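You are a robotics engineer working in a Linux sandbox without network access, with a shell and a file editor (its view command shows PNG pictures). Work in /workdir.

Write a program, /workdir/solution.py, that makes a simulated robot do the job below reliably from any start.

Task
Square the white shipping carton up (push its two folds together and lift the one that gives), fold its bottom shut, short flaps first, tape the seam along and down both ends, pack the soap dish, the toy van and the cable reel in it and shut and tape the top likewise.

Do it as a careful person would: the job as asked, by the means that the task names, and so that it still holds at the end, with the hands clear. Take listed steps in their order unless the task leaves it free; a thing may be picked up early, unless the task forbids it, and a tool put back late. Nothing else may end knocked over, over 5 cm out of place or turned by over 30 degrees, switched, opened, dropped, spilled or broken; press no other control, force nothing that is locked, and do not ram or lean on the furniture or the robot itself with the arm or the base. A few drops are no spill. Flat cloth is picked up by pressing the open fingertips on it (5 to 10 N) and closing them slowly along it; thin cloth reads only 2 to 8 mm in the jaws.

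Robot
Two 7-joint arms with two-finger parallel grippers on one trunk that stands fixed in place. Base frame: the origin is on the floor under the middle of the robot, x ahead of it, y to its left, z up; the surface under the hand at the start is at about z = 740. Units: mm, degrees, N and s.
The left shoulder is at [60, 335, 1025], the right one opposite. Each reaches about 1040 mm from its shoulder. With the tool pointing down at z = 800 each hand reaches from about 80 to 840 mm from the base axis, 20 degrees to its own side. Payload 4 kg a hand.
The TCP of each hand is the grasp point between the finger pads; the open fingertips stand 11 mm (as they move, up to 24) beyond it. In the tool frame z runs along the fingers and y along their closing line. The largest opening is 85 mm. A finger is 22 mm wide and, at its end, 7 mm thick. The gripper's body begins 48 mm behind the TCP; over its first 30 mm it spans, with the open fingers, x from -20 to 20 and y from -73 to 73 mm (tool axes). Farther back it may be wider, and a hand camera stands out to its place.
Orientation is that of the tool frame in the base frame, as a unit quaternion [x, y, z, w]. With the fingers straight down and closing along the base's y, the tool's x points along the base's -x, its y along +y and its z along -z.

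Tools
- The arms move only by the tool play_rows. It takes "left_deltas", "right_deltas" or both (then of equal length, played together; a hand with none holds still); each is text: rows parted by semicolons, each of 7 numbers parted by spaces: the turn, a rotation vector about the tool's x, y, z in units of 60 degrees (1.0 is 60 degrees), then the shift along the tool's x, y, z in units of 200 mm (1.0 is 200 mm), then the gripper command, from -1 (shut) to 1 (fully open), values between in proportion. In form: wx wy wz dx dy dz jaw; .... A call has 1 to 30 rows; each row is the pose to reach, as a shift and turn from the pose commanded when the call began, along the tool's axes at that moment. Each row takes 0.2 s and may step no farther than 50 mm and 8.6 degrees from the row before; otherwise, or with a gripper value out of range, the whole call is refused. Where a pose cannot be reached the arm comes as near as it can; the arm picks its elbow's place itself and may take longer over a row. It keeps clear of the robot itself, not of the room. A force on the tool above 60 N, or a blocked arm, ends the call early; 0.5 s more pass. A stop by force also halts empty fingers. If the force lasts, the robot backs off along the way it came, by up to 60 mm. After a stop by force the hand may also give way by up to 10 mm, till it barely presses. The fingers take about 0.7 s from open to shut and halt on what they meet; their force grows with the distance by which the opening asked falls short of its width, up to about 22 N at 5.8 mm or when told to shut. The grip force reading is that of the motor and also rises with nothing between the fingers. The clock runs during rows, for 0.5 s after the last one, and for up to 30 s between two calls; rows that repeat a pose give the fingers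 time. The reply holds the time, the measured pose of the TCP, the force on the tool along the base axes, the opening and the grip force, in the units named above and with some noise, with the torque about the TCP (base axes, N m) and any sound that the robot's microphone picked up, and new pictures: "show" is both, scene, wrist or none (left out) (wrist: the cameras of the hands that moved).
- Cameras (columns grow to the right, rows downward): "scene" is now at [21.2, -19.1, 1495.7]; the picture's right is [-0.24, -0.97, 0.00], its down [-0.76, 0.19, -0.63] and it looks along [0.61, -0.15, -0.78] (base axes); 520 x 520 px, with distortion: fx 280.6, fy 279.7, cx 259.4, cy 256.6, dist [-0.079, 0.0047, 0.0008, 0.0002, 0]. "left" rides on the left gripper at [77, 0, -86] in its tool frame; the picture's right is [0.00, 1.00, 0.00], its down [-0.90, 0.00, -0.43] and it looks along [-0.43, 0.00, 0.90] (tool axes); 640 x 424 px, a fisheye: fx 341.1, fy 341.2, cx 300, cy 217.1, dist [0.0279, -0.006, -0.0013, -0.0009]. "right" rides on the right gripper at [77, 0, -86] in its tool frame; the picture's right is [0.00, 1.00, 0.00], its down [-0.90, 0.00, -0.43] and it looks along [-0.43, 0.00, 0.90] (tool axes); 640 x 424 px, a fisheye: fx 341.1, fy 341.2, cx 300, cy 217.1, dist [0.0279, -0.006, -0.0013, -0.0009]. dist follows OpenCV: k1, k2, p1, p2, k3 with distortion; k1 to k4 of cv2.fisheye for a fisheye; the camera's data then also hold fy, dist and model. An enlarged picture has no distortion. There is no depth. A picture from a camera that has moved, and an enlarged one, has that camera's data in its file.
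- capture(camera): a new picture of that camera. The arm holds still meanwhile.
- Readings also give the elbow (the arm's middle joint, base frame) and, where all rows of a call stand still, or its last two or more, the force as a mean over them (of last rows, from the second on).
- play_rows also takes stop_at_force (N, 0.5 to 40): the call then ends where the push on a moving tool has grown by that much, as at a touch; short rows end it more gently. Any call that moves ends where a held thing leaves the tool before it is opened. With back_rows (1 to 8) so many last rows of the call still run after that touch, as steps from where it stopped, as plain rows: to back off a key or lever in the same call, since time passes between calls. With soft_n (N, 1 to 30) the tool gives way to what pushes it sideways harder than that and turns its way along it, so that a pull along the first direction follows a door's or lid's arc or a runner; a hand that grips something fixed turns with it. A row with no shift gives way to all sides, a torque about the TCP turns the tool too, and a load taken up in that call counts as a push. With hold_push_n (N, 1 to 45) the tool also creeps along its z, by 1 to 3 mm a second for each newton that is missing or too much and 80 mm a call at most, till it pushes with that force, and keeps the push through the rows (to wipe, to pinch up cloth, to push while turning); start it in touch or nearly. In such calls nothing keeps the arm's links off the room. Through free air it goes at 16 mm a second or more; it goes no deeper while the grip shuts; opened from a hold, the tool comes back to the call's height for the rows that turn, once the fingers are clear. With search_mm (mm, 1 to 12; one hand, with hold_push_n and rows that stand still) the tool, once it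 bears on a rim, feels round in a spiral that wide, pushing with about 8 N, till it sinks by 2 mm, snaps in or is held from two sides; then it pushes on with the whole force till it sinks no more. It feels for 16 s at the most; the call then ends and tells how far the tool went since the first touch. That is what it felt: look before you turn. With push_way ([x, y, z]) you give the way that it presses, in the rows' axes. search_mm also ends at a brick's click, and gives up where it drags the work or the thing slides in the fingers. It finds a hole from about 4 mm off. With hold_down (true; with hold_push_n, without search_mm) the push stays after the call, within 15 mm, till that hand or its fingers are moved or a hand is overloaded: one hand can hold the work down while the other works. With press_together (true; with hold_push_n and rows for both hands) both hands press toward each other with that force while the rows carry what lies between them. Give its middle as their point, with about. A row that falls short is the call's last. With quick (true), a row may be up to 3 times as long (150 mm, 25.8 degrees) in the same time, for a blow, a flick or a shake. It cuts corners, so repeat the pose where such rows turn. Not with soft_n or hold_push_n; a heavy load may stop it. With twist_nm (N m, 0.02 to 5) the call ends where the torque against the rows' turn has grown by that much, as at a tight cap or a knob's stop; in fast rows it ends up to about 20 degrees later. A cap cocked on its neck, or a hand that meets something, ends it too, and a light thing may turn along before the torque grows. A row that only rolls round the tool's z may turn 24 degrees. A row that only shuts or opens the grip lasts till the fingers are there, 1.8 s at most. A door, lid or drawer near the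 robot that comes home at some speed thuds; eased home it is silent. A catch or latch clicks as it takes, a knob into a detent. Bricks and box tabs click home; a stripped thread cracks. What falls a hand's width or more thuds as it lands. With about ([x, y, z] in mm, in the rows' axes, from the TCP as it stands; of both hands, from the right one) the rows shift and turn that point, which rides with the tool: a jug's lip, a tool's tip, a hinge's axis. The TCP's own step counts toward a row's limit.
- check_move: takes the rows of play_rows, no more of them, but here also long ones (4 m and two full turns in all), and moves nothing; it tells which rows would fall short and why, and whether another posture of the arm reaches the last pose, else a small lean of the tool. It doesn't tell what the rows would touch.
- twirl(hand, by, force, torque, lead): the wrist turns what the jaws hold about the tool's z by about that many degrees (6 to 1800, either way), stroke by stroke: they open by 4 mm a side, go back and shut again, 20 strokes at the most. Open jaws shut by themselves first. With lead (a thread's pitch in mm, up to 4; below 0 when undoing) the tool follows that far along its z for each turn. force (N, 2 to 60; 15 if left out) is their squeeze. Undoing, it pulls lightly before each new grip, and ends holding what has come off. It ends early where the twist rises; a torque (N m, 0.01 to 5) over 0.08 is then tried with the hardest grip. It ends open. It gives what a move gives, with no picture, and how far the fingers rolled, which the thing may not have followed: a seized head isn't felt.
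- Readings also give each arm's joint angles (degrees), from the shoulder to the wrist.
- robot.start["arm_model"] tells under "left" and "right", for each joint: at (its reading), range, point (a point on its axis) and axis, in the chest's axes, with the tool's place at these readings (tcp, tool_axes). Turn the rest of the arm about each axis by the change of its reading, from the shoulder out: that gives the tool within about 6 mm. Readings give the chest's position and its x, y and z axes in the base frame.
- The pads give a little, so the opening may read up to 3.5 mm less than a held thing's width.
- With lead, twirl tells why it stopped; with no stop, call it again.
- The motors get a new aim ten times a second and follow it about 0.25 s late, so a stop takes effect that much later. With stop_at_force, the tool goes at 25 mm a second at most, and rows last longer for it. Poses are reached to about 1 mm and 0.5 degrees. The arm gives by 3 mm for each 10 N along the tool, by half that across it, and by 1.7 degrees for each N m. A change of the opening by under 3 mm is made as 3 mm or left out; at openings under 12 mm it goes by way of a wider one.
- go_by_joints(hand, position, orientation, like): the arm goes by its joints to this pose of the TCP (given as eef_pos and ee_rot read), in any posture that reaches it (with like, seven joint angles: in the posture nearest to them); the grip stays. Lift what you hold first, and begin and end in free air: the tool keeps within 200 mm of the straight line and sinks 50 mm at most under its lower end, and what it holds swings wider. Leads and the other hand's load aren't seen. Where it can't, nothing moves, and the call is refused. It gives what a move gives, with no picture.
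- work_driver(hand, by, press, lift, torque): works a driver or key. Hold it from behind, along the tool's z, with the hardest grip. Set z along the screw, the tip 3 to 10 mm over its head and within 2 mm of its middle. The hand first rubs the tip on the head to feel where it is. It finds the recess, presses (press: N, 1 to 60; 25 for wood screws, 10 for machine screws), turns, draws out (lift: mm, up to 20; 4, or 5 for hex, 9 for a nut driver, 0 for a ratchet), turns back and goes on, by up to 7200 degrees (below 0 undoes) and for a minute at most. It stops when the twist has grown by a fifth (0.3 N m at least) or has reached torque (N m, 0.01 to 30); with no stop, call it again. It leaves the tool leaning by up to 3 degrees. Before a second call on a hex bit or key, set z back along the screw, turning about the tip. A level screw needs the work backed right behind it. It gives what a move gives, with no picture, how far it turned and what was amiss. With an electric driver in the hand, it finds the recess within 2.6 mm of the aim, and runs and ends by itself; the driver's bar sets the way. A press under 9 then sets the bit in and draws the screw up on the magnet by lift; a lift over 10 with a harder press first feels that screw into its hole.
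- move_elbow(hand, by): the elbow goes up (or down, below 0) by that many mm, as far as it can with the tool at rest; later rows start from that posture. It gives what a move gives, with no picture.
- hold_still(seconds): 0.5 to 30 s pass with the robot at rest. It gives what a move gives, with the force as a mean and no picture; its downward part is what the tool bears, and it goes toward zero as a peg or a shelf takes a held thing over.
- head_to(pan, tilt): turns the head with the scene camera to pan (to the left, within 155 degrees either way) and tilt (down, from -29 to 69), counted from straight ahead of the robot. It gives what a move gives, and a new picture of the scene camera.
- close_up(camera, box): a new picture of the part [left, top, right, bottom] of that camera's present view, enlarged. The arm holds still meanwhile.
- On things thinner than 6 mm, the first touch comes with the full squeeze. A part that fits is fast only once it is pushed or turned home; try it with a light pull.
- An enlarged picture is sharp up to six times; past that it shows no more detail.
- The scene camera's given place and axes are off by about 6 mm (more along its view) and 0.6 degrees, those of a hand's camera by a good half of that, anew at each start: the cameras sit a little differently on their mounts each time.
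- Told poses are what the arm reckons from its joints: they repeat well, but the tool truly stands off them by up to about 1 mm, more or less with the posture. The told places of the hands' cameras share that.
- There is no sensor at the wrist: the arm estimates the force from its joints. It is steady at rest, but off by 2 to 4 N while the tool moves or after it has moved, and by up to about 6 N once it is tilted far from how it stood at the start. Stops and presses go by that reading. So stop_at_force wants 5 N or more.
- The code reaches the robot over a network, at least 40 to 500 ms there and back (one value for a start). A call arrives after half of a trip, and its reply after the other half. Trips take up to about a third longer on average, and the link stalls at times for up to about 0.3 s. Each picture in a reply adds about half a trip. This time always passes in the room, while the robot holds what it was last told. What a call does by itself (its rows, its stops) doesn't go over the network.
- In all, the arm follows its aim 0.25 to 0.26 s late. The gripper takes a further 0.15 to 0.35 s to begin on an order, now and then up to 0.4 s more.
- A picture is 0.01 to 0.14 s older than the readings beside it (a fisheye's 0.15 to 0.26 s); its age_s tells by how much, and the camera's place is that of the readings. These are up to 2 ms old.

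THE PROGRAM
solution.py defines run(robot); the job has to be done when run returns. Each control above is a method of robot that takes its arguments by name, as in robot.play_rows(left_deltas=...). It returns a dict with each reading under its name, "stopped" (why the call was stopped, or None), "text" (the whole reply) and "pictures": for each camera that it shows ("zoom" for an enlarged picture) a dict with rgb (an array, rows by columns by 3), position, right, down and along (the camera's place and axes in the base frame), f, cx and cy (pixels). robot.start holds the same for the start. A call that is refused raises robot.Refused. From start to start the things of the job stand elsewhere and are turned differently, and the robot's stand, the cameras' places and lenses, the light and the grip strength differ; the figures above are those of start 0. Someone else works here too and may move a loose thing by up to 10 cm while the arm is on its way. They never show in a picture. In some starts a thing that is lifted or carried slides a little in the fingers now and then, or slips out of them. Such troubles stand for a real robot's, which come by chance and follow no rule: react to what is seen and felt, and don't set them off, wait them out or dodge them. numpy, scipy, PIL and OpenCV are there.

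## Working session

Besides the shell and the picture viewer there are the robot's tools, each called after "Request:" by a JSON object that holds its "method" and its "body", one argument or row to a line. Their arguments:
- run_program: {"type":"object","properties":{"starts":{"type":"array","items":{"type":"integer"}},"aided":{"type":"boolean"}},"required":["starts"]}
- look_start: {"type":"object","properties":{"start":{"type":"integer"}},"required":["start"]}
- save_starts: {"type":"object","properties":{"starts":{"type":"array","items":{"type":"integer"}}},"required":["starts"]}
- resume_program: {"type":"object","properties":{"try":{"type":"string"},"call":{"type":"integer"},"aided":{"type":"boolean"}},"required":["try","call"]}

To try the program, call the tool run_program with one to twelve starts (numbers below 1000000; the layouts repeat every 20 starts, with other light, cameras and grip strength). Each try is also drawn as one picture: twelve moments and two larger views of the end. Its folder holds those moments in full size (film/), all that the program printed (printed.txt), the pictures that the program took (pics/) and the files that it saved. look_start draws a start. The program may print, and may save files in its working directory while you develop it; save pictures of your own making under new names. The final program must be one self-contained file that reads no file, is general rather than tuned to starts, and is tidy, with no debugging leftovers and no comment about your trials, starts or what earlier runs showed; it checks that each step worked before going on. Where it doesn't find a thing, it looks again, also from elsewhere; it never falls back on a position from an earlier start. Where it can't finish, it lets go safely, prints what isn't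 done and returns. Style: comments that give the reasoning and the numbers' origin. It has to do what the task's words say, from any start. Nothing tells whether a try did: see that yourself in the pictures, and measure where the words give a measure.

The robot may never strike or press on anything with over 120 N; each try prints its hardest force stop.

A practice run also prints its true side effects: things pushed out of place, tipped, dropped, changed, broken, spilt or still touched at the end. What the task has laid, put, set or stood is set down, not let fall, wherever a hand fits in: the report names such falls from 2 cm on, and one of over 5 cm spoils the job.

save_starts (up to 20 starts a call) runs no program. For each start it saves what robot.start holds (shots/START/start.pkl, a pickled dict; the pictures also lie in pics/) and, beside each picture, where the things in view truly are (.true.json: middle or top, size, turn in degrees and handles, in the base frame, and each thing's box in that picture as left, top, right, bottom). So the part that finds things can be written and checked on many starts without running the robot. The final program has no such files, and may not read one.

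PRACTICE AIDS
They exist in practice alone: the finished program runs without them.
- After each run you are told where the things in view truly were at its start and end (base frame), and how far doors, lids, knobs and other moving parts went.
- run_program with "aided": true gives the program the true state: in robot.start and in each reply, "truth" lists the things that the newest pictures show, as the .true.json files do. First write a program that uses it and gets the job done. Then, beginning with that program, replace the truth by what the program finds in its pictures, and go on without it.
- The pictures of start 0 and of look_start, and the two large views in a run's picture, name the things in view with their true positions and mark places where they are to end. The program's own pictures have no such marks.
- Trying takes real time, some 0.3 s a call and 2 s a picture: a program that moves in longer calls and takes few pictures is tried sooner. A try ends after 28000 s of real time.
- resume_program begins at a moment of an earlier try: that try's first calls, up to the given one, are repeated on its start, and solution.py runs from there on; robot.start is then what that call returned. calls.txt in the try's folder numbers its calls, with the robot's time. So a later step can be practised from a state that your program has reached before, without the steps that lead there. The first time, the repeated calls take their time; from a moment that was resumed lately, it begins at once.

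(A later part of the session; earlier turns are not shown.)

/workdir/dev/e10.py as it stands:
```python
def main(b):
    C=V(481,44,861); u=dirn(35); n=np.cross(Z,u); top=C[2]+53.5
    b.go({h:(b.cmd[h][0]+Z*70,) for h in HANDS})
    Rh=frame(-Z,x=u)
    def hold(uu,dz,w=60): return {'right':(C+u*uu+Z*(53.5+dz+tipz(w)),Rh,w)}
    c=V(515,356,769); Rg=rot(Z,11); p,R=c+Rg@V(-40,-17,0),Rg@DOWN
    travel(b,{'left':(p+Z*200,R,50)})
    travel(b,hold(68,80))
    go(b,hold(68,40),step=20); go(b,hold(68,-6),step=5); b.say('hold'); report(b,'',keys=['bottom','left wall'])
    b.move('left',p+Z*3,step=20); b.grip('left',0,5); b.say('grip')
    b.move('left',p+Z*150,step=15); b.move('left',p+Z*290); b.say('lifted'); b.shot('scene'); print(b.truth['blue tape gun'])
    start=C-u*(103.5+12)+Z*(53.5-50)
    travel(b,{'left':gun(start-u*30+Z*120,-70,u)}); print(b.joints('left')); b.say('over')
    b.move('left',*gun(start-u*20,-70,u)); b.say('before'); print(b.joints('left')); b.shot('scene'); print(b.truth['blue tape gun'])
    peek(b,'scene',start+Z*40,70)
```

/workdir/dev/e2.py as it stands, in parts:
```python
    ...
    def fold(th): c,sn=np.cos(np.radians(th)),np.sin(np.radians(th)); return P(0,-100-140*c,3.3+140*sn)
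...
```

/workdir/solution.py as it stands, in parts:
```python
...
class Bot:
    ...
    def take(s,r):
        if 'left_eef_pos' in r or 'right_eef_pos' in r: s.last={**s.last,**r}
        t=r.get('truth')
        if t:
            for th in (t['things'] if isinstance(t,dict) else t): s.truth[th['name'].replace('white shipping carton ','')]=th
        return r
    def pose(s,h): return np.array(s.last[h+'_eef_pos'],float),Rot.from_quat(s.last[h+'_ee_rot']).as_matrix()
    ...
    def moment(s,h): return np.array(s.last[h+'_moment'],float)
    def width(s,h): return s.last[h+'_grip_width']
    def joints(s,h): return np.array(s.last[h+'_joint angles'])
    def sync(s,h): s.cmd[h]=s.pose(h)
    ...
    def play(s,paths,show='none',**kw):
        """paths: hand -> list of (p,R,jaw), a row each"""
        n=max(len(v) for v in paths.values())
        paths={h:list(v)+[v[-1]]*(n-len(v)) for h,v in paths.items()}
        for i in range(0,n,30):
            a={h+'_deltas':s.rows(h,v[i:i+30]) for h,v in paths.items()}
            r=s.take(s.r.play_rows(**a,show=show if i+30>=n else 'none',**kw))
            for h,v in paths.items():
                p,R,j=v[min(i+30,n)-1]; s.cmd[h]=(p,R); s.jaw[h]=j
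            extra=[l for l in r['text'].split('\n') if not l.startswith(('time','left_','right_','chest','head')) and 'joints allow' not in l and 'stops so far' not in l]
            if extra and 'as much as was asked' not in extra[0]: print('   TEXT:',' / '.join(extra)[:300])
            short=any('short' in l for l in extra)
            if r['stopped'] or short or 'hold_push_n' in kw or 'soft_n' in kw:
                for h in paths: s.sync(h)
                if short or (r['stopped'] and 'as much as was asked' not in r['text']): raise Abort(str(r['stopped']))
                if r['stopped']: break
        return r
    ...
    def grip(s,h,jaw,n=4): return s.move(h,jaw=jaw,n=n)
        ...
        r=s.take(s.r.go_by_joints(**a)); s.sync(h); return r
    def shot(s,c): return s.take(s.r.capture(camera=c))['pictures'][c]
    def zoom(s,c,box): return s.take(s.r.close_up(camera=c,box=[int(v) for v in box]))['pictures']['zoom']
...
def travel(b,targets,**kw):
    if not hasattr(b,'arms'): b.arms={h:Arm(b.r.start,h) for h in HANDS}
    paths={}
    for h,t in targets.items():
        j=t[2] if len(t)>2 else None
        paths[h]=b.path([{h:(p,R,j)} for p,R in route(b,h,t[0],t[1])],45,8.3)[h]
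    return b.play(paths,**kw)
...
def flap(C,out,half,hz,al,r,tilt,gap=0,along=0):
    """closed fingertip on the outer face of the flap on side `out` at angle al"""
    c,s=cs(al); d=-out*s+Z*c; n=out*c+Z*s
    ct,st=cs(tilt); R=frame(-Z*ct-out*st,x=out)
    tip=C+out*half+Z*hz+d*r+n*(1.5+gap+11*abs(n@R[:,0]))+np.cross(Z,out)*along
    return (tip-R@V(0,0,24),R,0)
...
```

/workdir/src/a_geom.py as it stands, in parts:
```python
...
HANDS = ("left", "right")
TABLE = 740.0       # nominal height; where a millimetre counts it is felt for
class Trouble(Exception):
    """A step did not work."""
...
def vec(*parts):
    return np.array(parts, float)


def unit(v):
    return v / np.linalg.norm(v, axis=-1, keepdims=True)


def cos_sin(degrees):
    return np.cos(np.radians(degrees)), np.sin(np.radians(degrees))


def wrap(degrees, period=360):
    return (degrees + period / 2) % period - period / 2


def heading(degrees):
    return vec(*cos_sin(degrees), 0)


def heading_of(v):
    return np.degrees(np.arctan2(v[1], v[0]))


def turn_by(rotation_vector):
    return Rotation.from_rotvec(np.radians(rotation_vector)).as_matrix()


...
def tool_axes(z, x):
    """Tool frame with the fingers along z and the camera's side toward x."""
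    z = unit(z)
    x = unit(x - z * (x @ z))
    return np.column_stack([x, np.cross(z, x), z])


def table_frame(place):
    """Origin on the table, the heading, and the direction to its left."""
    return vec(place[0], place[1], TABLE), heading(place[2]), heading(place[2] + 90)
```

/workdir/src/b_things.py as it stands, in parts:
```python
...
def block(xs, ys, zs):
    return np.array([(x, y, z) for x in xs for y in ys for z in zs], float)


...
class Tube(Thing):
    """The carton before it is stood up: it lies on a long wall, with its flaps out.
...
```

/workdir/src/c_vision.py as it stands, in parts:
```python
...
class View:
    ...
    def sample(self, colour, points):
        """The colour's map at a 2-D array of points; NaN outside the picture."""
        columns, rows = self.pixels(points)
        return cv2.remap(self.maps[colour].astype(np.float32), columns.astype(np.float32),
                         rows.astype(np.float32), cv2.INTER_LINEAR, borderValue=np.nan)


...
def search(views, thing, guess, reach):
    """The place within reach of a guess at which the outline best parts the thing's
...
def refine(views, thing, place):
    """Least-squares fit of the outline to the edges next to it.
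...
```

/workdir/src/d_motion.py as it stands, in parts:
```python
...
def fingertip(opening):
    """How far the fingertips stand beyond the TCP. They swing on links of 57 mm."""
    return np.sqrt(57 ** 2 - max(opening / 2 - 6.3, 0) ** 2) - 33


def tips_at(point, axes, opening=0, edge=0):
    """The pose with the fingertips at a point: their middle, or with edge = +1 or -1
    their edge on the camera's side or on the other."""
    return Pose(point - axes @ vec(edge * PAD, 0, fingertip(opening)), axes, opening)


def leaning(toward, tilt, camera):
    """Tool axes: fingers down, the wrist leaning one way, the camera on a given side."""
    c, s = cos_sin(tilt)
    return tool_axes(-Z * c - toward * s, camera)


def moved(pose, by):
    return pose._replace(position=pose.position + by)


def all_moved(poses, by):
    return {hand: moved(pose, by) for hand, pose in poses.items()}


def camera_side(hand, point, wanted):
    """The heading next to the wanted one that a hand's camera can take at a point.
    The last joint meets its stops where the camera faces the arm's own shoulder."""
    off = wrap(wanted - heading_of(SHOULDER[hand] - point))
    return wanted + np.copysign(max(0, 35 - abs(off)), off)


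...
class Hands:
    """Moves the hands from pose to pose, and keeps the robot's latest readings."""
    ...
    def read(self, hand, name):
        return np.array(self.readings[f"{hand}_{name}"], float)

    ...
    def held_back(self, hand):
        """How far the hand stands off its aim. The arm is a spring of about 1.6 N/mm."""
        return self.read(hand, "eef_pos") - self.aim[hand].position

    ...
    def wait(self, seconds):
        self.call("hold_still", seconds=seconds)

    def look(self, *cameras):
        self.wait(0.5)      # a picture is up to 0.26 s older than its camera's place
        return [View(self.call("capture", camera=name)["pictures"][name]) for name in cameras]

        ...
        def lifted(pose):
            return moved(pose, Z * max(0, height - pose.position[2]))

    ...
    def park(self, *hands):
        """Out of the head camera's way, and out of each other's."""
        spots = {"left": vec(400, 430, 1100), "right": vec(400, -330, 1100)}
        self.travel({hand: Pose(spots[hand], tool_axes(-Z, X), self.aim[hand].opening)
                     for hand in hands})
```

View /tmp/m.png

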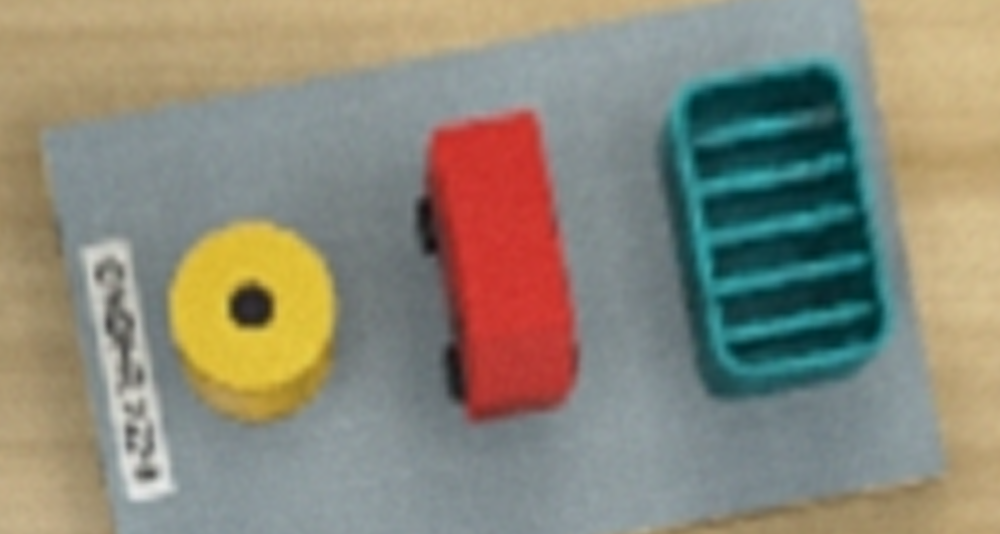

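```bash
cd /workdir; cat > src/e_scene.py <<'E'
# ---------------------------------------------------------------- keeping track of things

class Scene:
    """Finds things, and checks before each grasp that they are still where they were."""

    def __init__(self, hands):
        self.hands = hands

    def overview(self, pan=5):
        self.hands.park(*(hand for hand in HANDS if hand not in self.hands.laden))
        self.hands.call("head_to", pan=pan, tilt=58)
        return self.hands.look("scene")

    def find(self, thing, guess, reach=280):
        """Looks with the head: ahead, to either side, and then together with the hands."""
        for pan in (5, 30, -25):
            place = locate(self.overview(pan), thing, guess, reach)
            if place is not None:
                return place
        hand = "left" if guess[1] > 0 else "right"
        if hand not in self.hands.laden:
            above = vec(np.clip(guess[0], 380, 560), guess[1], TABLE + 380)
            self.hands.travel({hand: Pose(above, tool_axes(-Z, X), 85)})
            place = locate(self.hands.look(hand), thing, guess, reach)
        if place is None:
            raise Trouble(f"the {thing.name} is not to be seen")
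        return place

    def approach(self, thing, place, stance):
        """Brings hands to stance(place), and returns the place that their cameras show.
        If the thing has been moved meanwhile, the hands follow it."""
        for _ in range(5):
            poses = stance(place)
            self.hands.travel(poses)
            seen = locate(self.hands.look(*poses), thing, place, 120)
            if seen is not None and np.linalg.norm(seen[:2] - place[:2]) < 25:
                return seen
            place = self.find(thing, place, 150) if seen is None else seen
        raise Trouble(f"the {thing.name} does not stay in one place")


def clutter(view, flat_place, points):
    """Which points of the table are taken by anything but the flat carton."""
    origin, along, across = table_frame(flat_place)
    on_carton = ((abs((points - origin) @ along + SIDE) < END + SIDE + 12)
                 & (abs((points - origin) @ across) < OPEN + 12))
    return ~on_carton & ~(view.sample("wood", points) > 0.5)


def free_spot(view, flat_place, wanted, xs, ys, room):
    """Of the spots at xs and ys, the one next to the wanted one that has bare table
    round it. Room is (to the front, to the back, to either side)."""
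    spots = block(xs, ys, (TABLE,))
    patch = block(range(-room[0], room[1] + 1, 10), range(-room[2], room[2] + 1, 10), (0,))
    taken = clutter(view, flat_place, spots[:, None] + patch).mean(axis=1)
    return spots[np.argmin(3000 * taken + np.linalg.norm(spots[:, :2] - wanted, axis=1)), :2]


E
cat > src/f_carton.py <<'E'
# ---------------------------------------------------------------- the carton

class Carton:
    """Squares, moves, turns and folds the carton, and knows its shape and its place."""

    def __init__(self, hands, scene):
        self.hands, self.scene = hands, scene
        self.shape, self.place = Tube(), None

    def frame(self, place=None):
        """The centre, the way to the left hand's end, and the way to the near long wall."""
        origin, along, across = table_frame(self.place if place is None else place)
        return origin + Z * self.shape.centre, along, across

    def approach(self, stance):
        """A place that the hands have set is truer than a picture, unless that is far off."""
        seen = self.scene.approach(self.shape, self.place, stance)
        if np.linalg.norm(seen[:2] - self.place[:2]) > 7 or abs(seen[2] - self.place[2]) > 4:
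            self.place = seen

    # ------------------------------------------------------------ squaring

    def fold_poses(self, place, offset, angle, squeeze, left_tilt=9, slide=0, floor=(0, 0)):
        """Shut fingers with a pad's corner in the groove of each fold.

        The groove is 3.3 mm above the table. The left fold stays there while the right
        one swings about the far edge of the lower wall. The squeeze is the overtravel of
        each hand along the diagonal; slide moves the whole carton to the right.
        """
        origin, along, across = table_frame(place)
        origin = origin + across * offset - along * slide
        c, s = cos_sin(angle)
        left = origin + along * 100 + Z * 3.3
        right = origin - along * (100 + 140 * c) + Z * (3.3 + 140 * s)
        # A leaning pad stands on its outer corner, which lifts the inner one.
        lift = max(0, 2 * PAD * cos_sin(left_tilt)[1] - 3)
        return {"left": tips_at(left - along * squeeze + Z * (lift + floor[0]),
                                leaning(along, left_tilt, along), edge=-1),
                "right": tips_at(right + unit(left - right) * squeeze + Z * floor[1],
                                 leaning(-along, 20, -along), edge=-1)}

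    def feel_table(self, poses):
        """How much higher than in these poses each hand finds the table."""
        hands = self.hands
        hands.go(all_moved(poses, 14 * Z))
        hands.go(all_moved(poses, -12 * Z), stop_at_force=6)
        hands.go(15, all_moved({hand: hands.aim[hand] for hand in HANDS}, -4 * Z))
        floor = [hands.pose(hand).position[2] - poses[hand].position[2] + 0.3 for hand in HANDS]
        if abs(floor[0] - floor[1]) > 3.5 or min(hands.held_back(hand)[2] for hand in HANDS) < 1:
            raise Trouble("the fingers did not come down on bare table")
        return floor

    def open_up(self, offset):
        """Pushes the folds together and lifts the right one till the walls are upright."""
        hands = self.hands
        self.place = self.scene.approach(self.shape, self.place, lambda place: all_moved(
            self.fold_poses(place, offset, max(place[3], 2), -14), 130 * Z))
        flat = self.place[3] < 12
        start = 2 if flat else min(self.place[3], 85)

        def at(*arguments):
            return self.fold_poses(self.place, offset, *arguments, floor=floor)

        floor = (0, 0)
        if flat:
            floor = self.feel_table(at(2, -14))
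        hands.go(100, at(start, -14), 25, at(start, 0))
        # 20 mm of overtravel is about 30 N, which the first degrees need. Later 3 N do.
        for angles in ((2, 4, 8, 14, 22, 30), range(35, 91, 5)):
            hands.go(18 if angles[0] < 30 else 40, *(
                at(angle, np.interp(angle, (2, 8, 14, 22, 30, 35), (20, 21, 14, 8, 5, 3)),
                   np.interp(angle, (30, 90), (9, 21)), np.interp(angle, (30, 90), (0, 70)))
                for angle in angles if angle >= start or angle == angles[-1] > start))
        # With 3 mm of overtravel downward the right hand holds the walls up alone.
        upright = at(90, 2, 21, 70)
        hands.go(10, {"left": upright["left"], "right": moved(upright["right"], -3 * Z)})
        self.place = np.append(self.place[:2] - 70 * heading(self.place[2])[:2], (self.place[2], 90))
        _, along, _ = self.frame()
        clear = moved(upright["left"], 25 * along + 8 * Z)
        hands.go({"left": clear}, {"left": moved(clear, 20 * along + 170 * Z)},
                 {"left": self.on_back_wall(90, 30)}, 100, {"left": self.on_back_wall(90, 4)},
                 12, {"left": self.on_back_wall(90, -7)},
                 75, {"right": moved(upright["right"], 60 * unit(140 * Z - 200 * along))})

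    def on_back_wall(self, angle, gap):
        """Half-open left fingers on the upper wall, 25 mm from the fold that was lifted."""
        origin, along, _ = table_frame(self.place)
        c, s = cos_sin(angle)
        point = origin - along * (55 + 140 * c) + Z * (6.5 + 140 * s + gap)
        return tips_at(point, leaning(along, 15, along), 50, edge=1)

    def overfold(self, start, end, dwell):
        """Drags the upper wall on to an angle, lets the creases creep, and eases it back."""
        def at(angle, gaps):
            return {"left": self.on_back_wall(angle, np.interp(angle, (100, 125), gaps))}

        self.hands.go(40, *(at(angle, (-7, -3)) for angle in np.linspace(start, end, 12)))
        self.hands.wait(dwell)
        self.hands.go(40, *(at(angle, (2, -1)) for angle in np.linspace(end, 90, 10)),
                      150, {"left": self.on_back_wall(90, 60)})

    def square(self, offset):
        """The creases spring back by 50 degrees. Held at their limit of 135 for some
        seconds, they come to rest at 90."""
        for dwell in (10, 20, 30, 30):
            angle = self.place[3]
            if angle < 65:
                self.open_up(offset)
                self.overfold(90, 135, dwell)
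            elif angle < 90:
                self.hands.travel({"left": self.on_back_wall(angle, 25)})
                self.hands.go(25, {"left": self.on_back_wall(angle, -7)})
                self.overfold(angle, 135, dwell)
            self.place = self.scene.find(self.shape, self.place, 100)
            if 85 < self.place[3] < 98:
                return
        raise Trouble(f"the walls stand at {self.place[3]:.0f} degrees")

    # ------------------------------------------------------------ moving and turning

    def pinch_poses(self, place, gap):
        """Shut fingertips on the two end walls, above the centre of gravity."""
        centre, along, _ = self.frame(place)
        return {hand: tips_at(centre + side * along * (END + CARD + gap) + 25 * Z,
                              leaning(side * along, 18, along), edge=-side)
                for hand, side in zip(HANDS, (1, -1))}

    def squeeze(self, poses_at, gap):
        """Closes both hands on the end walls, and checks that the carton is between them."""
        self.hands.go(120, poses_at(12), 25, poses_at(gap))
        left, right = (self.hands.held_back(hand) for hand in HANDS)
        if not 3 < (left - right) @ self.frame()[1] < 22:
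            raise Trouble("the hands did not meet the carton's end walls")

    def shift(self, goal):
        """Lifts the carton just off the table between two fingertips, and sets it elsewhere."""
        self.approach(lambda place: all_moved(self.pinch_poses(place, 25), 130 * Z))
        start, goal = self.place[:3], np.array(goal, float)
        self.hands.go({hand: pose for hand, pose in self.pinch_poses(start, 20).items()})
        self.squeeze(lambda gap: self.pinch_poses(start, gap), -5)      # about 8 N
        way = [all_moved(self.pinch_poses(place, -5), 12 * Z) for place in np.linspace(start, goal, 9)]
        self.hands.go(30, way[0], 70, *way[1:], 25, all_moved(way[-1], -13 * Z),
                      40, self.pinch_poses(goal, 12), 200, all_moved(self.pinch_poses(goal, 25), 60 * Z))
        self.place = np.append(goal, self.place[3:])

    def clamp_poses(self, place, height, roll, gap):
        """Half-open fingers on the end walls, leaning out by 45 degrees, and rolled about
        the carton's length. Their two tips make the carton follow the roll."""
        origin, along, _ = table_frame(place)
        up = turn_by(roll * along) @ Z
        point = origin + Z * height + up * 20       # keeps the hands off the table
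        return {hand: tips_at(point + side * along * (END + CARD + gap),
                              tool_axes(-side * along - up, up), 40, edge=1)
                for hand, side in zip(HANDS, (1, -1))}

    def quarter_turn(self, before, after, rolls):
        """Turns the carton about its length, from one centre height to another.

        The wrists reach from a roll of -35 degrees (toward the robot) to +55.
        """
        def at(height, roll, gap):
            return self.clamp_poses(self.place, height, roll, gap)

        self.hands.go(at(before, rolls[0], 25))
        self.squeeze(lambda gap: at(before, rolls[0], gap), -6)         # about 9 N
        # The carton's corners swing on a circle; the centre stays so high that they clear.
        steps = np.linspace(0, 90, 13)
        way = [at(before * cos_sin(a)[0] + after * cos_sin(a)[1] + 10, roll, -6)
               for a, roll in zip(steps, np.linspace(*rolls, len(steps)))]
        self.hands.go(40, way[0], 100, *way[1:], 25, at(after - 3, rolls[1], -6),
                      40, at(after, rolls[1], 25))

    def turn(self, heights, rolls, shape):
        """Makes a quarter turn from each centre height to the next."""
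        self.approach(lambda place: all_moved(self.clamp_poses(place, heights[0], 0, 40), 110 * Z))
        for before, after in zip(heights, heights[1:]):
            self.hands.go(*(self.clamp_poses(self.place, before + 30, roll, 30)
                            for roll in (10, rolls[0])))
            self.quarter_turn(before, after, rolls)
        self.hands.go(self.clamp_poses(self.place, heights[-1] + 60, 10, 45))
        self.shape, self.place = shape, self.place[:3]

    # ------------------------------------------------------------ flaps

    def flap_poses(self, place, short, angle, gap=0):
        """A shut fingertip on the outer face of each short or long flap. The two push
        against each other, so the light carton stays where it is."""
        centre, along, across = self.frame(place)
        if short:       # upright toward the end, to dip into the carton
            way, half, hinge, tilt = along, END, SHORT_HINGE, np.interp(angle, (60, 120), (15, 0))
        else:           # leaning toward the end, when the fingertips come close together
            way, half, hinge, tilt = across, SIDE, LONG_HINGE, np.interp(angle, (0, 60), (10, 25))
        c, s = cos_sin(angle)
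        poses = {}
        for hand, out in zip(HANDS, (way, -way)):
            point, normal = centre + out * (half - 49 * s) + Z * (hinge + 49 * c), out * c + Z * s
            camera = camera_side(hand, centre + out * half, heading_of(out))
            axes = leaning(out, tilt, heading(camera))
            stand_off = CARD + gap + abs(normal @ axes[:, :2]) @ (PAD, 7)
            poses[hand] = tips_at(point + normal * stand_off, axes)
        return poses

    def push_on_flaps(self):
        return max(np.linalg.norm(self.hands.read(hand, "force")) for hand in HANDS)

    def fold_short_flaps(self, dwell=10):
        """They spring back by 55 degrees, and have to rest flat for the long ones to
        pass over them. So they are folded far into the carton, and held there."""
        def at(angle, gap=0):
            return self.flap_poses(self.place, True, angle, gap)

        self.approach(lambda place: all_moved(self.flap_poses(place, True, 0, 30), 90 * Z))
        self.hands.go(at(0, 25), 100, *(at(angle) for angle in np.linspace(0, 152, 20)))
        self.hands.wait(dwell)
        self.hands.go(100, *(at(angle) for angle in np.linspace(152, 80, 9)), 200, at(80, 60))
        self.shape = Box(self.shape.centre, 90, self.shape.long)

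    def fold_long_flaps(self):
        """Folds them flat for a while. They rise to about 50 degrees again, which is low
        enough for one hand to press both down."""
        def at(angle, gap=0, place=None):
            return self.flap_poses(self.place if place is None else place, False, angle, gap)

        self.approach(lambda place: all_moved(at(0, 70, place), 90 * Z))
        # From outside and below the tips, so that flaps which lean outward are caught too.
        self.hands.go(all_moved(at(0, 70), -22 * Z), 120, all_moved(at(0, 5), -15 * Z),
                      *(at(angle) for angle in (0, 7, 14, 21)))
        for angle in (26, 32):
            self.hands.go(60, at(angle))
            if self.push_on_flaps() > 18:       # free flaps take 7 N
                self.hands.go(at(0, 25))
                return False
        self.hands.go(100, *(at(angle) for angle in np.linspace(37.5, 90, 8)), 10, at(90, -4))
        self.hands.wait(10)
        self.hands.go(100, *(at(angle) for angle in np.linspace(90, 37.5, 8)), 200, at(37.5, 40))
        self.shape = Box(self.shape.centre, 90, 50)
        return True

    def shut_long_flaps(self):
        """Where they run against the short flaps' edges, those are folded in once more."""
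        for dwell in (20, 30):
            if self.fold_long_flaps():
                return
            self.fold_short_flaps(dwell)
        if not self.fold_long_flaps():
            raise Trouble("the long flaps do not pass over the short ones")

    def spread_long_flaps(self):
        """Bends them outward, because the hand with its camera is wider than the carton.
        Both cameras face the robot, away from what stands behind."""
        def at(angle, gap=0, place=None):
            centre, _, across = self.frame(place)
            c, s = cos_sin(angle)
            poses = {}
            for hand, out, tilt in zip(HANDS, (across, -across), (25, 15)):
                axes, normal = leaning(out, tilt, across), Z * s - out * c
                point = centre + out * (SIDE + 55 * s) + Z * (LONG_HINGE + 55 * c)
                stand_off = CARD + gap + PAD * abs(normal @ axes[:, 0])
                poses[hand] = tips_at(point + normal * stand_off, axes)
            return poses

        self.approach(lambda place: all_moved(at(0, 0, place), 110 * Z))
        self.hands.go(all_moved(at(0, 12), 30 * Z), 80, at(0, 12),
                      *(at(angle) for angle in np.linspace(0, 80, 11)))
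        self.hands.wait(2)
        self.hands.go(100, *(at(angle) for angle in np.linspace(80, 24, 8)),
                      200, all_moved(at(24), 60 * Z))
        self.shape = Box(self.shape.centre, 0, -42)


E
cat > src/g_tape.py <<'E'
# ---------------------------------------------------------------- taping

ROLLER = vec(141.5, -50.5, 0)   # its axle, in the gun's frame
ROLLER_RADIUS = 12
HANDLE = vec(-40, -17, 3)       # where the fingers close, just behind the roll
# Lifted there, the gun's 4 N turn it in the jaws till the handle rests against the hand.
DROOP, HELD_AT = 38, vec(-52, -17, -5)
GUN_HIGH = HIGH + 140           # the drooping nose hangs that far under the hand
# How far the held gun gives at its roller, in mm/N: along the handle, and across it.
GIVE = vec(1 / 1.5, 1 / 0.38)


class TapeGun:
    """The left hand works the gun while the right hand holds the flaps down."""

    def __init__(self, hands, scene, carton):
        self.hands, self.scene, self.carton = hands, scene, carton
        self.home = None

    def grasp_pose(self, place, height=0):
        origin, along, across = table_frame(place)
        point = origin + HANDLE @ [along, across, Z] + Z * (GUN_HALF + height)
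        return Pose(point, tool_axes(-Z, -along), 55)

    def lowering_pose(self, place, droop):
        """The upright hand's pose when the gun has that droop and its nose on the table."""
        origin, along, across = table_frame(place)
        nose = vec(150, 0, -GUN_HALF)
        point = origin + along * nose[0] + turn_by(droop * across) @ ((HELD_AT - nose) @ [along, across, Z])
        return Pose(point, tool_axes(-Z, -along), 0)

    def fetch(self):
        hands = self.hands
        place = self.home
        for _ in range(3):
            place = self.scene.approach(GUN, place, lambda place: {"left": self.grasp_pose(place, 190)._replace(opening=85)})
            hands.go({"left": self.grasp_pose(place, 45)})
            blocked = hands.go({"left": self.grasp_pose(place)}, stop_at_force=12)
            if not blocked and 18 < hands.grip("left", 0) < 26:     # the handle reads 22
                break
            hands.grip("left", 55)
        else:
            raise Trouble("the tape gun's handle was not caught")
        self.home = place
        hands.laden.add("left")
        hands.go(75, {"left": moved(hands.aim["left"], 150 * Z)})

    def put_back(self):
        """Nose first, and then down round the nose till the gun lies flat."""
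        hands = self.hands
        way = [{"left": self.lowering_pose(self.home, droop)} for droop in np.linspace(DROOP, 0, 7)]
        hands.travel(all_moved(way[0], 25 * Z), GUN_HIGH)
        hands.go(50, *way)
        hands.laden.discard("left")
        hands.grip("left", 55)
        hands.go({"left": moved(hands.aim["left"], 120 * Z)})

    def roller_at(self, u, z, pitch, push=(0, 0)):
        """The pose that puts the roller on the seam's line, u along it from the middle and
        z above the shut flaps. The gun points up by pitch from the way along the seam.
        Push is the force that the roller is to press with, along the seam and upward."""
        centre, along, across = self.carton.frame()
        c, s = cos_sin(pitch)
        gun = np.column_stack([along * c + Z * s, along * s - Z * c, across])
        force = along * push[0] + Z * push[1]
        roller = centre + along * u + Z * (SHUT + z) + gun[:, :2] @ (GIVE * (force @ gun[:, :2]))
        axes = gun @ turn_by(-DROOP * Y) @ tool_axes(-Z, -X)
        return {"left": Pose(roller + gun @ (HELD_AT - ROLLER), axes, 0)}

    def holder_at(self, u, z, aside=0, opening=60, place=None):
        """The right hand's fingertips, one on each long flap."""
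        centre, along, across = self.carton.frame(place)
        point = centre + along * u + Z * (SHUT + z) - across * aside
        return {"right": tips_at(point, tool_axes(-Z, along), opening)}

    def hold_down(self, u):
        """13 mm of overtravel gives 14 N, which shuts the flaps and pins the carton."""
        self.hands.go(self.holder_at(u, 50), 80, self.holder_at(u, 5), 30, self.holder_at(u, -13))
        if not 4 < self.hands.held_back("right")[2] < 16:
            raise Trouble("the flaps do not lie flat under the hand")

    def roll(self, spots, way, force):
        """Rolls over spots 20 mm apart. Tape comes off the roll with a rip at each; where
        none is heard, the roller presses harder. Returns how many stayed silent."""
        silent = 0
        for u, z, pitch in spots:
            self.hands.heard = ""
            for harder in (0, 1.2, 2.4, 3.6):
                self.hands.go(30, self.roller_at(u, z, pitch, np.multiply(way, force + harder)))
                if "rip" in self.hands.heard:
                    force += harder
                    break
            else:
                silent += 1
        return silent

    def lay_strip(self):
        """One strip: up the right end wall, along the seam and down the left end wall.

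        The gun has to trail: it stands at -70 degrees at first and at -140 in the end.
        The roller would catch on the card's edges, so it passes them without touching.
        """
        hands, at = self.hands, self.roller_at
        wall, top = END + CARD + ROLLER_RADIUS, ROLLER_RADIUS
        hands.travel(at(-wall - 45, -50, -70), GUN_HIGH)
        self.carton.approach(lambda place: self.holder_at(68, 130, opening=85, place=place))
        self.hold_down(68)
        hands.go(100, at(-wall - 8, -52, -70))
        silent = self.roll([(-wall, z, -70) for z in (-52, -30, -10)], (1, 0), 5.5)
        hands.go(30, at(-wall - 2, 8, -70), at(-110, 18, -70), at(-92, 18, -70))
        silent += self.roll([(u, top, -70) for u in (-90, -70, -50, -30)], (0, -1), 6.5)
        # The tape now holds the flaps. The right hand goes round the gun, to its other side.
        hands.go(60, self.holder_at(68, 10), 200, self.holder_at(68, 60),
                 self.holder_at(68, 60, 135), self.holder_at(-70, 60, 135))
        silent += self.roll([(u, top, -74 - 0.6 * (u + 20)) for u in range(-10, 71, 20)], (0, -1), 6.5)
        hands.go(self.holder_at(-70, 60))
        self.hold_down(-70)
        silent += self.roll([(90, top, -130)], (0, -1), 6.5)
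        hands.go(40, at(98, 19, -135), at(wall, 18, -140), at(wall + 8, 4, -140), at(wall + 6, -12, -140))
        silent += self.roll([(wall, z, -140) for z in (-12, -30, -52)], (-1, 0), 5.5)
        # Raising the handle brings the blade down on the tape.
        hands.heard = ""
        for pitch in (-132, -126, -120, -115):
            hands.go(30, at(wall, -54, pitch, (-3, 0)))
            if "snap" in hands.heard:
                break
        hands.go(60, at(wall + 35, -54, -125), 150, at(wall + 45, 70, -115))
        hands.go(60, self.holder_at(-70, 10), 200, self.holder_at(-70, 80))
        return silent

    def tape(self):
        self.hands.park("right")
        self.fetch()
        self.lay_strip()
        self.carton.shape = Box(self.carton.shape.centre, 90, 90)
        self.hands.park("right")
        self.put_back()


E
cat > src/h_pack.py <<'E'
# ---------------------------------------------------------------- packing

FLOOR = 7       # the inside of the shut bottom, above the table

# For each of the goods: its width in the jaws, the fingertips' height above its foot, the
# hand's tilt toward its camera, where it is lowered (along and across the carton), the
# camera's heading there (from the carton's), and how far along it ends.
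Packing = namedtuple("Packing", "width tips tilt spot camera end")
# The hand's linkage is 136 mm wide, so upright it stays within 30 mm of the middle. The van
# pushes the dish on toward one end, and the reel gets to the other in a leaning hand. The
# van, the tallest, ends in the middle, where the short flaps don't dip.
PACKING = {DISH: Packing(54, 4, 0, (-28, -16), 90, -28),
           VAN: Packing(39, 7, 0, (28, -16), 90, 0),
           REEL: Packing(48, 6, 15, (60, 10), 205, 60)}


class Packer:
    """The right hand takes the goods from their board into the open carton."""

    def __init__(self, hands, scene, carton):
        self.hands, self.scene, self.carton = hands, scene, carton

    @staticmethod
    def holding(thing, foot, camera, opening):
        """The pose that holds a thing with the middle of its foot at a point."""
        how = PACKING[thing]
        axes = leaning(heading(camera), how.tilt, heading(camera))
        return {"right": Pose(foot + Z * (how.tips + fingertip(how.width)), axes, opening)}

    def grasp_poses(self, thing, place, height):
        """Of the two ways round, the one that turns the camera away from the carton."""
        foot = table_frame(place)[0] + Z * (BOARD + height)
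        away = heading_of(foot - self.carton.frame()[0])
        cameras = [away] if thing is REEL else [away + wrap(place[2] - away, 180) + half for half in (0, 180)]
        reached = [camera_side("right", foot, camera) for camera in cameras]
        camera = next((c for c, r in zip(cameras, reached) if abs(c - r) < 10), reached[0])
        return self.holding(thing, foot, camera, PACKING[thing].width + 18)

    def pick(self, thing, place):
        hands, width = self.hands, PACKING[thing].width
        place = self.scene.approach(thing, place, lambda place: self.grasp_poses(thing, place, 140))
        hands.go(self.grasp_poses(thing, place, 140), self.grasp_poses(thing, place, 45))
        blocked = hands.go(self.grasp_poses(thing, place, 0), stop_at_force=10)
        if blocked or not -9 < hands.grip("right", 0) - width < 4:
            hands.grip("right", width + 18)
            raise Trouble(f"the {thing.name} was not caught")
        hands.laden.add("right")

    def set_down(self, thing):
        hands, how = self.hands, PACKING[thing]

        def at(u, height, opening=0):
            origin, along, across = table_frame(self.carton.place)
            foot = origin + along * u + across * how.spot[1] + Z * (FLOOR + height)
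            return self.holding(thing, foot, self.carton.place[2] + how.camera, opening)

        hands.go(80, {"right": moved(hands.aim["right"], 50 * Z)})
        hands.travel(at(how.spot[0], 190))
        hands.go(120, at(how.spot[0], 45))
        hands.go(at(how.spot[0], 3), at(how.end, 3), at(how.end, -15), stop_at_force=7)
        hands.laden.discard("right")
        hands.grip("right", how.width + 10)
        hands.go(40, {"right": moved(hands.aim["right"], 30 * Z)}, 150, at(how.end, 190, how.width + 10))

    def pack(self, thing, place):
        self.pick(thing, place)
        self.set_down(thing)


E
cat > src/i_job.py <<'E'
# ---------------------------------------------------------------- the job

class Job:
    def __init__(self, robot):
        self.hands = Hands(robot)
        self.scene = Scene(self.hands)
        self.carton = Carton(self.hands, self.scene)
        self.gun = TapeGun(self.hands, self.scene, self.carton)
        self.packer = Packer(self.hands, self.scene, self.carton)
        self.turning_place = self.taping_place = self.fold_offset = self.goods = None

    def survey(self):
        """Finds the things, and bare table to work on."""
        flat = self.carton.place = self.scene.find(self.carton.shape, vec(420, 150, 90, 2))
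        view, = views = self.hands.look("scene")
        self.gun.home = self.seen_or_found(views, GUN, vec(460, 420, 0))
        self.goods = {thing: self.seen_or_found(views, thing, vec(500, -250, 0)) for thing in PACKING}
        # Turning needs the wrists 260 mm from the shoulders, and the carton square to them.
        spot = free_spot(view, flat, (450, 80), (450, 460), range(50, 131, 10), (80, 130, 150))
        self.turning_place = np.append(spot, 90)
        # For taping it stands aslant. Straighter, the gun's handle would meet the right arm;
        # more aslant, the left wrist would meet its shoulder. The gun needs room behind.
        spot = free_spot(view, flat, (410, 60), range(390, 451, 10), range(40, 131, 10), (100, 190, 120))
        self.taping_place = np.append(spot, np.interp(spot[1], (60, 130), (42, 49)))
        # The board may lie close to the right fold; the finger goes where there is room.
        origin, along, across = table_frame(flat)
        beside = origin + block(range(-295, -254, 5), range(-25, 26, 5), (0,)) @ [along, across, Z]
        self.fold_offset = min((0, 20, -20, 40, -40), key=lambda offset: clutter(
            view, flat, beside[None] + across * offset).sum())

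    def seen_or_found(self, views, thing, guess):
        place = locate(views, thing, guess, 280)
        return self.scene.find(thing, guess) if place is None else place

    def steps(self):
        carton, lying = self.carton, Tube.centre
        shut_and_tape = [("fold the short flaps", carton.fold_short_flaps),
                         ("move it to the taping place", lambda: carton.shift(self.taping_place)),
                         ("fold the long flaps", carton.shut_long_flaps),
                         ("tape the seam", self.gun.tape)]
        return [("find the things", self.survey),
                ("square the carton", lambda: carton.square(self.fold_offset)),
                ("move it to the turning place", lambda: carton.shift(self.turning_place)),
                ("stand it bottom up", lambda: carton.turn((lying, OPEN), (-35, 55), Box(OPEN, 0, 0))),
                *((f"{name} (bottom)", step) for name, step in shut_and_tape),
                ("move it back", lambda: carton.shift(self.turning_place)),
                ("turn it over", lambda: carton.turn((OPEN, lying, SHUT), (55, -35), Box(SHUT, 0, 0))),
                ("spread the top flaps", carton.spread_long_flaps),
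                ("make room", lambda: self.hands.park("left")),
                *((f"pack the {thing.name}", lambda thing=thing: self.packer.pack(thing, self.goods[thing]))
                  for thing in PACKING),
                *((f"{name} (top)", step) for name, step in shut_and_tape),
                ("take the hands away", lambda: self.hands.park(*HANDS))]


def run(robot):
    job = Job(robot)
    steps = job.steps()
    for number, (name, step) in enumerate(steps):
        try:
            step()
        except Trouble as trouble:
            print(f"Stopped: {trouble}. Not done: {'; '.join(n for n, _ in steps[number:])}.")
            return
    print("The carton is packed, and shut and taped at both ends.")
E
cat > dev/hooks.py <<'E'


# ================= DEV HOOKS =================
import pickle, base64, time, traceback
np.set_printoptions(precision=1, suppress=True, linewidth=200)
LOG = open('log.txt', 'a')
TRUTH = {}
def log(*a):
    print(*a, file=LOG); LOG.flush()
def say(*a):
    print(*a); log(*a)
def f0(v): return '[' + ' '.join('%.0f' % x for x in v) + ']'
def f1(v): return '[' + ' '.join('%.1f' % x for x in v) + ']'
_call = Hands.call
NCALL = [0]; PICS = []; HH = []
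def call(self, control, **a):
    if not HH: HH.append(self)
    r = _call(self, control, **a); NCALL[0] += 1
    t = r.get('truth')
    if t:
        for th in (t['things'] if isinstance(t, dict) else t): TRUTH[th['name'].replace('white shipping carton ', '')] = th
    extra = [l for l in r['text'].split('\n') if not l.startswith(('time', 'left_', 'right_', 'chest', 'head')) and 'joints allow' not in l and 'stops so far' not in l and 'picture' not in l]
    if extra and control != 'capture': log('   TEXT', NCALL[0], ' / '.join(extra)[:260])
    if control == 'capture': PICS.append(r['pictures'][a['camera']])
    return r
Hands.call = call
_go = Hands.go
def go(self, *s, **o):
    import sys
    who = sys._getframe(1).f_code.co_name
    try: return _go(self, *s, **o)
    finally:
        used = [h for h in HANDS if any(h in x for x in s if isinstance(x, dict))]
        log(NCALL[0], 't%.0f' % self.readings['time'], who, *('| %s p%s e%s F%s M%s w%.0f q%s' % (h[0].upper(), f0(self.read(h, 'eef_pos')), f1(self.held_back(h)), f1(self.read(h, 'force')), f1(self.read(h, 'moment')), self.read(h, 'grip_width'), f0(self.read(h, 'joint angles'))) for h in used))
Hands.go = go
def true_place(thing):
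    if thing.name == 'carton':
        i = TRUTH.get('inside')
        if not i: return None
        yaw = i['yaw'] + 180; top = vec(*i['top'])
        if isinstance(thing, Tube):
            return vec(*(top + 45 * heading(yaw - 90))[:2], wrap(yaw), TRUTH.get('left wall', {}).get('now', 0))
        yaw = wrap(yaw - 70, 180) + 70; th = TRUTH.get('left wall', {}).get('now', 90)
        return vec(*(top - 72 * cos_sin(th)[0] * heading(yaw))[:2], yaw)
    t = TRUTH.get('blue tape gun' if thing is GUN else thing.name)
    return vec(*t['centre'][:2], t['yaw']) if t else None
_locate = locate; NLOC = [0]
def locate(views, thing, guess, reach):
    place, share = refine(views, thing, search(views, thing, guess, reach)); t = true_place(thing); NLOC[0] += 1
    log('  LOC', NLOC[0], thing.name, len(views), 'guess', f0(guess), 'seen', f1(place), '%.2f' % share, *(('true', f1(t), 'err', f1(place[:len(t)] - t[:len(place)])) if t is not None else ()))
    pickle.dump(dict(pics=[v.camera for v in views], thing=(type(thing).__name__, thing.name, {k: v for k, v in vars(thing).items() if k in ('centre', 'short', 'long')}), guess=guess, reach=reach, true=t, truth=dict(TRUTH)), open('loc%03d.pkl' % NLOC[0], 'wb'))
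    return place if share > thing.enough else None
def state(job):
    c = job.carton; s = c.shape
    return dict(aim={h: tuple(p) for h, p in job.hands.aim.items()}, laden=job.hands.laden, place=c.place, shape=None if isinstance(s, Tube) else (s.centre, s.short, s.long), home=job.gun.home, W=job.turning_place, T=job.taping_place, off=job.fold_offset, goods=job.goods and {t.name: p for t, p in job.goods.items()})
def restore(job, d):
    job.hands.aim = {h: Pose(*p) for h, p in d['aim'].items()}; job.hands.laden = d['laden']; job.carton.place = d['place']
    job.carton.shape = Tube() if d['shape'] is None else Box(*d['shape']); job.gun.home = d['home']; job.turning_place = d['W']; job.taping_place = d['T']; job.fold_offset = d['off']
    job.goods = {t: d['goods'][t.name] for t in PACKING}
def summary(job):
    TRUTH.clear(); job.hands.call('capture', camera='scene'); o = ''
    for k, t in sorted(TRUTH.items()):
        if 'now' in t and abs(t['now']) > 3 and k not in ('right wall', 'back wall'): o += '%s=%.0f ' % (''.join(w[0] for w in k.split()), t['now'])
    t = true_place(job.carton.shape)
    if t is not None and job.carton.place is not None: o += 'err' + f0(job.carton.place[:3] - t[:3])
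    return o
def run(robot):
    job = Job(robot); steps = job.steps(); first = 0
    if RESUME:
        first, d = pickle.loads(base64.b64decode(RESUME)); restore(job, d)
    if CUSTOM: steps = CUSTOM(job, steps)
    for number, (name, step) in enumerate(steps):
        if number < first: continue
        if number >= STOP: break
        log('==', number, name)
        try: step()
        except Exception as trouble:
            say('FAIL', number, name, type(trouble).__name__, str(trouble)[:200]); log(traceback.format_exc())
            if not isinstance(trouble, Trouble): print(traceback.format_exc()[-600:])
            log(summary(job)); return
        s = summary(job); log('-- done', number, 'call', NCALL[0], 't%.0f' % job.hands.readings['time'], s)
        pickle.dump((number + 1, state(job), job.hands.readings['time']), open('state%02d.pkl' % (number + 1), 'wb'))
    say('END t%.0f' % job.hands.readings['time'])
RESUME = None; STOP = 99; CUSTOM = None
E
cat > dev/build.sh <<'E'
#!/bin/bash
# build.sh [final] | build.sh [extra python lines...]
cd /workdir; cat src/?_*.py > /tmp/final.py
if [ "$1" = final ]; then cp /tmp/final.py solution.py; else cat /tmp/final.py dev/hooks.py > solution.py; for l in "$@"; do if [ -f "$l" ]; then cat "$l"; else echo "$l"; fi >> solution.py; done; fi
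python3 -m py_compile solution.py && wc -l /tmp/final.py
E
chmod +x dev/build.sh; sed -i 's/^$/&/' src/a_geom.py; tail -c 200 src/a_geom.py | cat -A | tail -4; dev/build.sh
```

```text
    """Origin on the table, the heading, and the direction to its left."""$
    return vec(place[0], place[1], TABLE), heading(place[2]), heading(place[2] + 90)$
$
$
1101 /tmp/final.py
```

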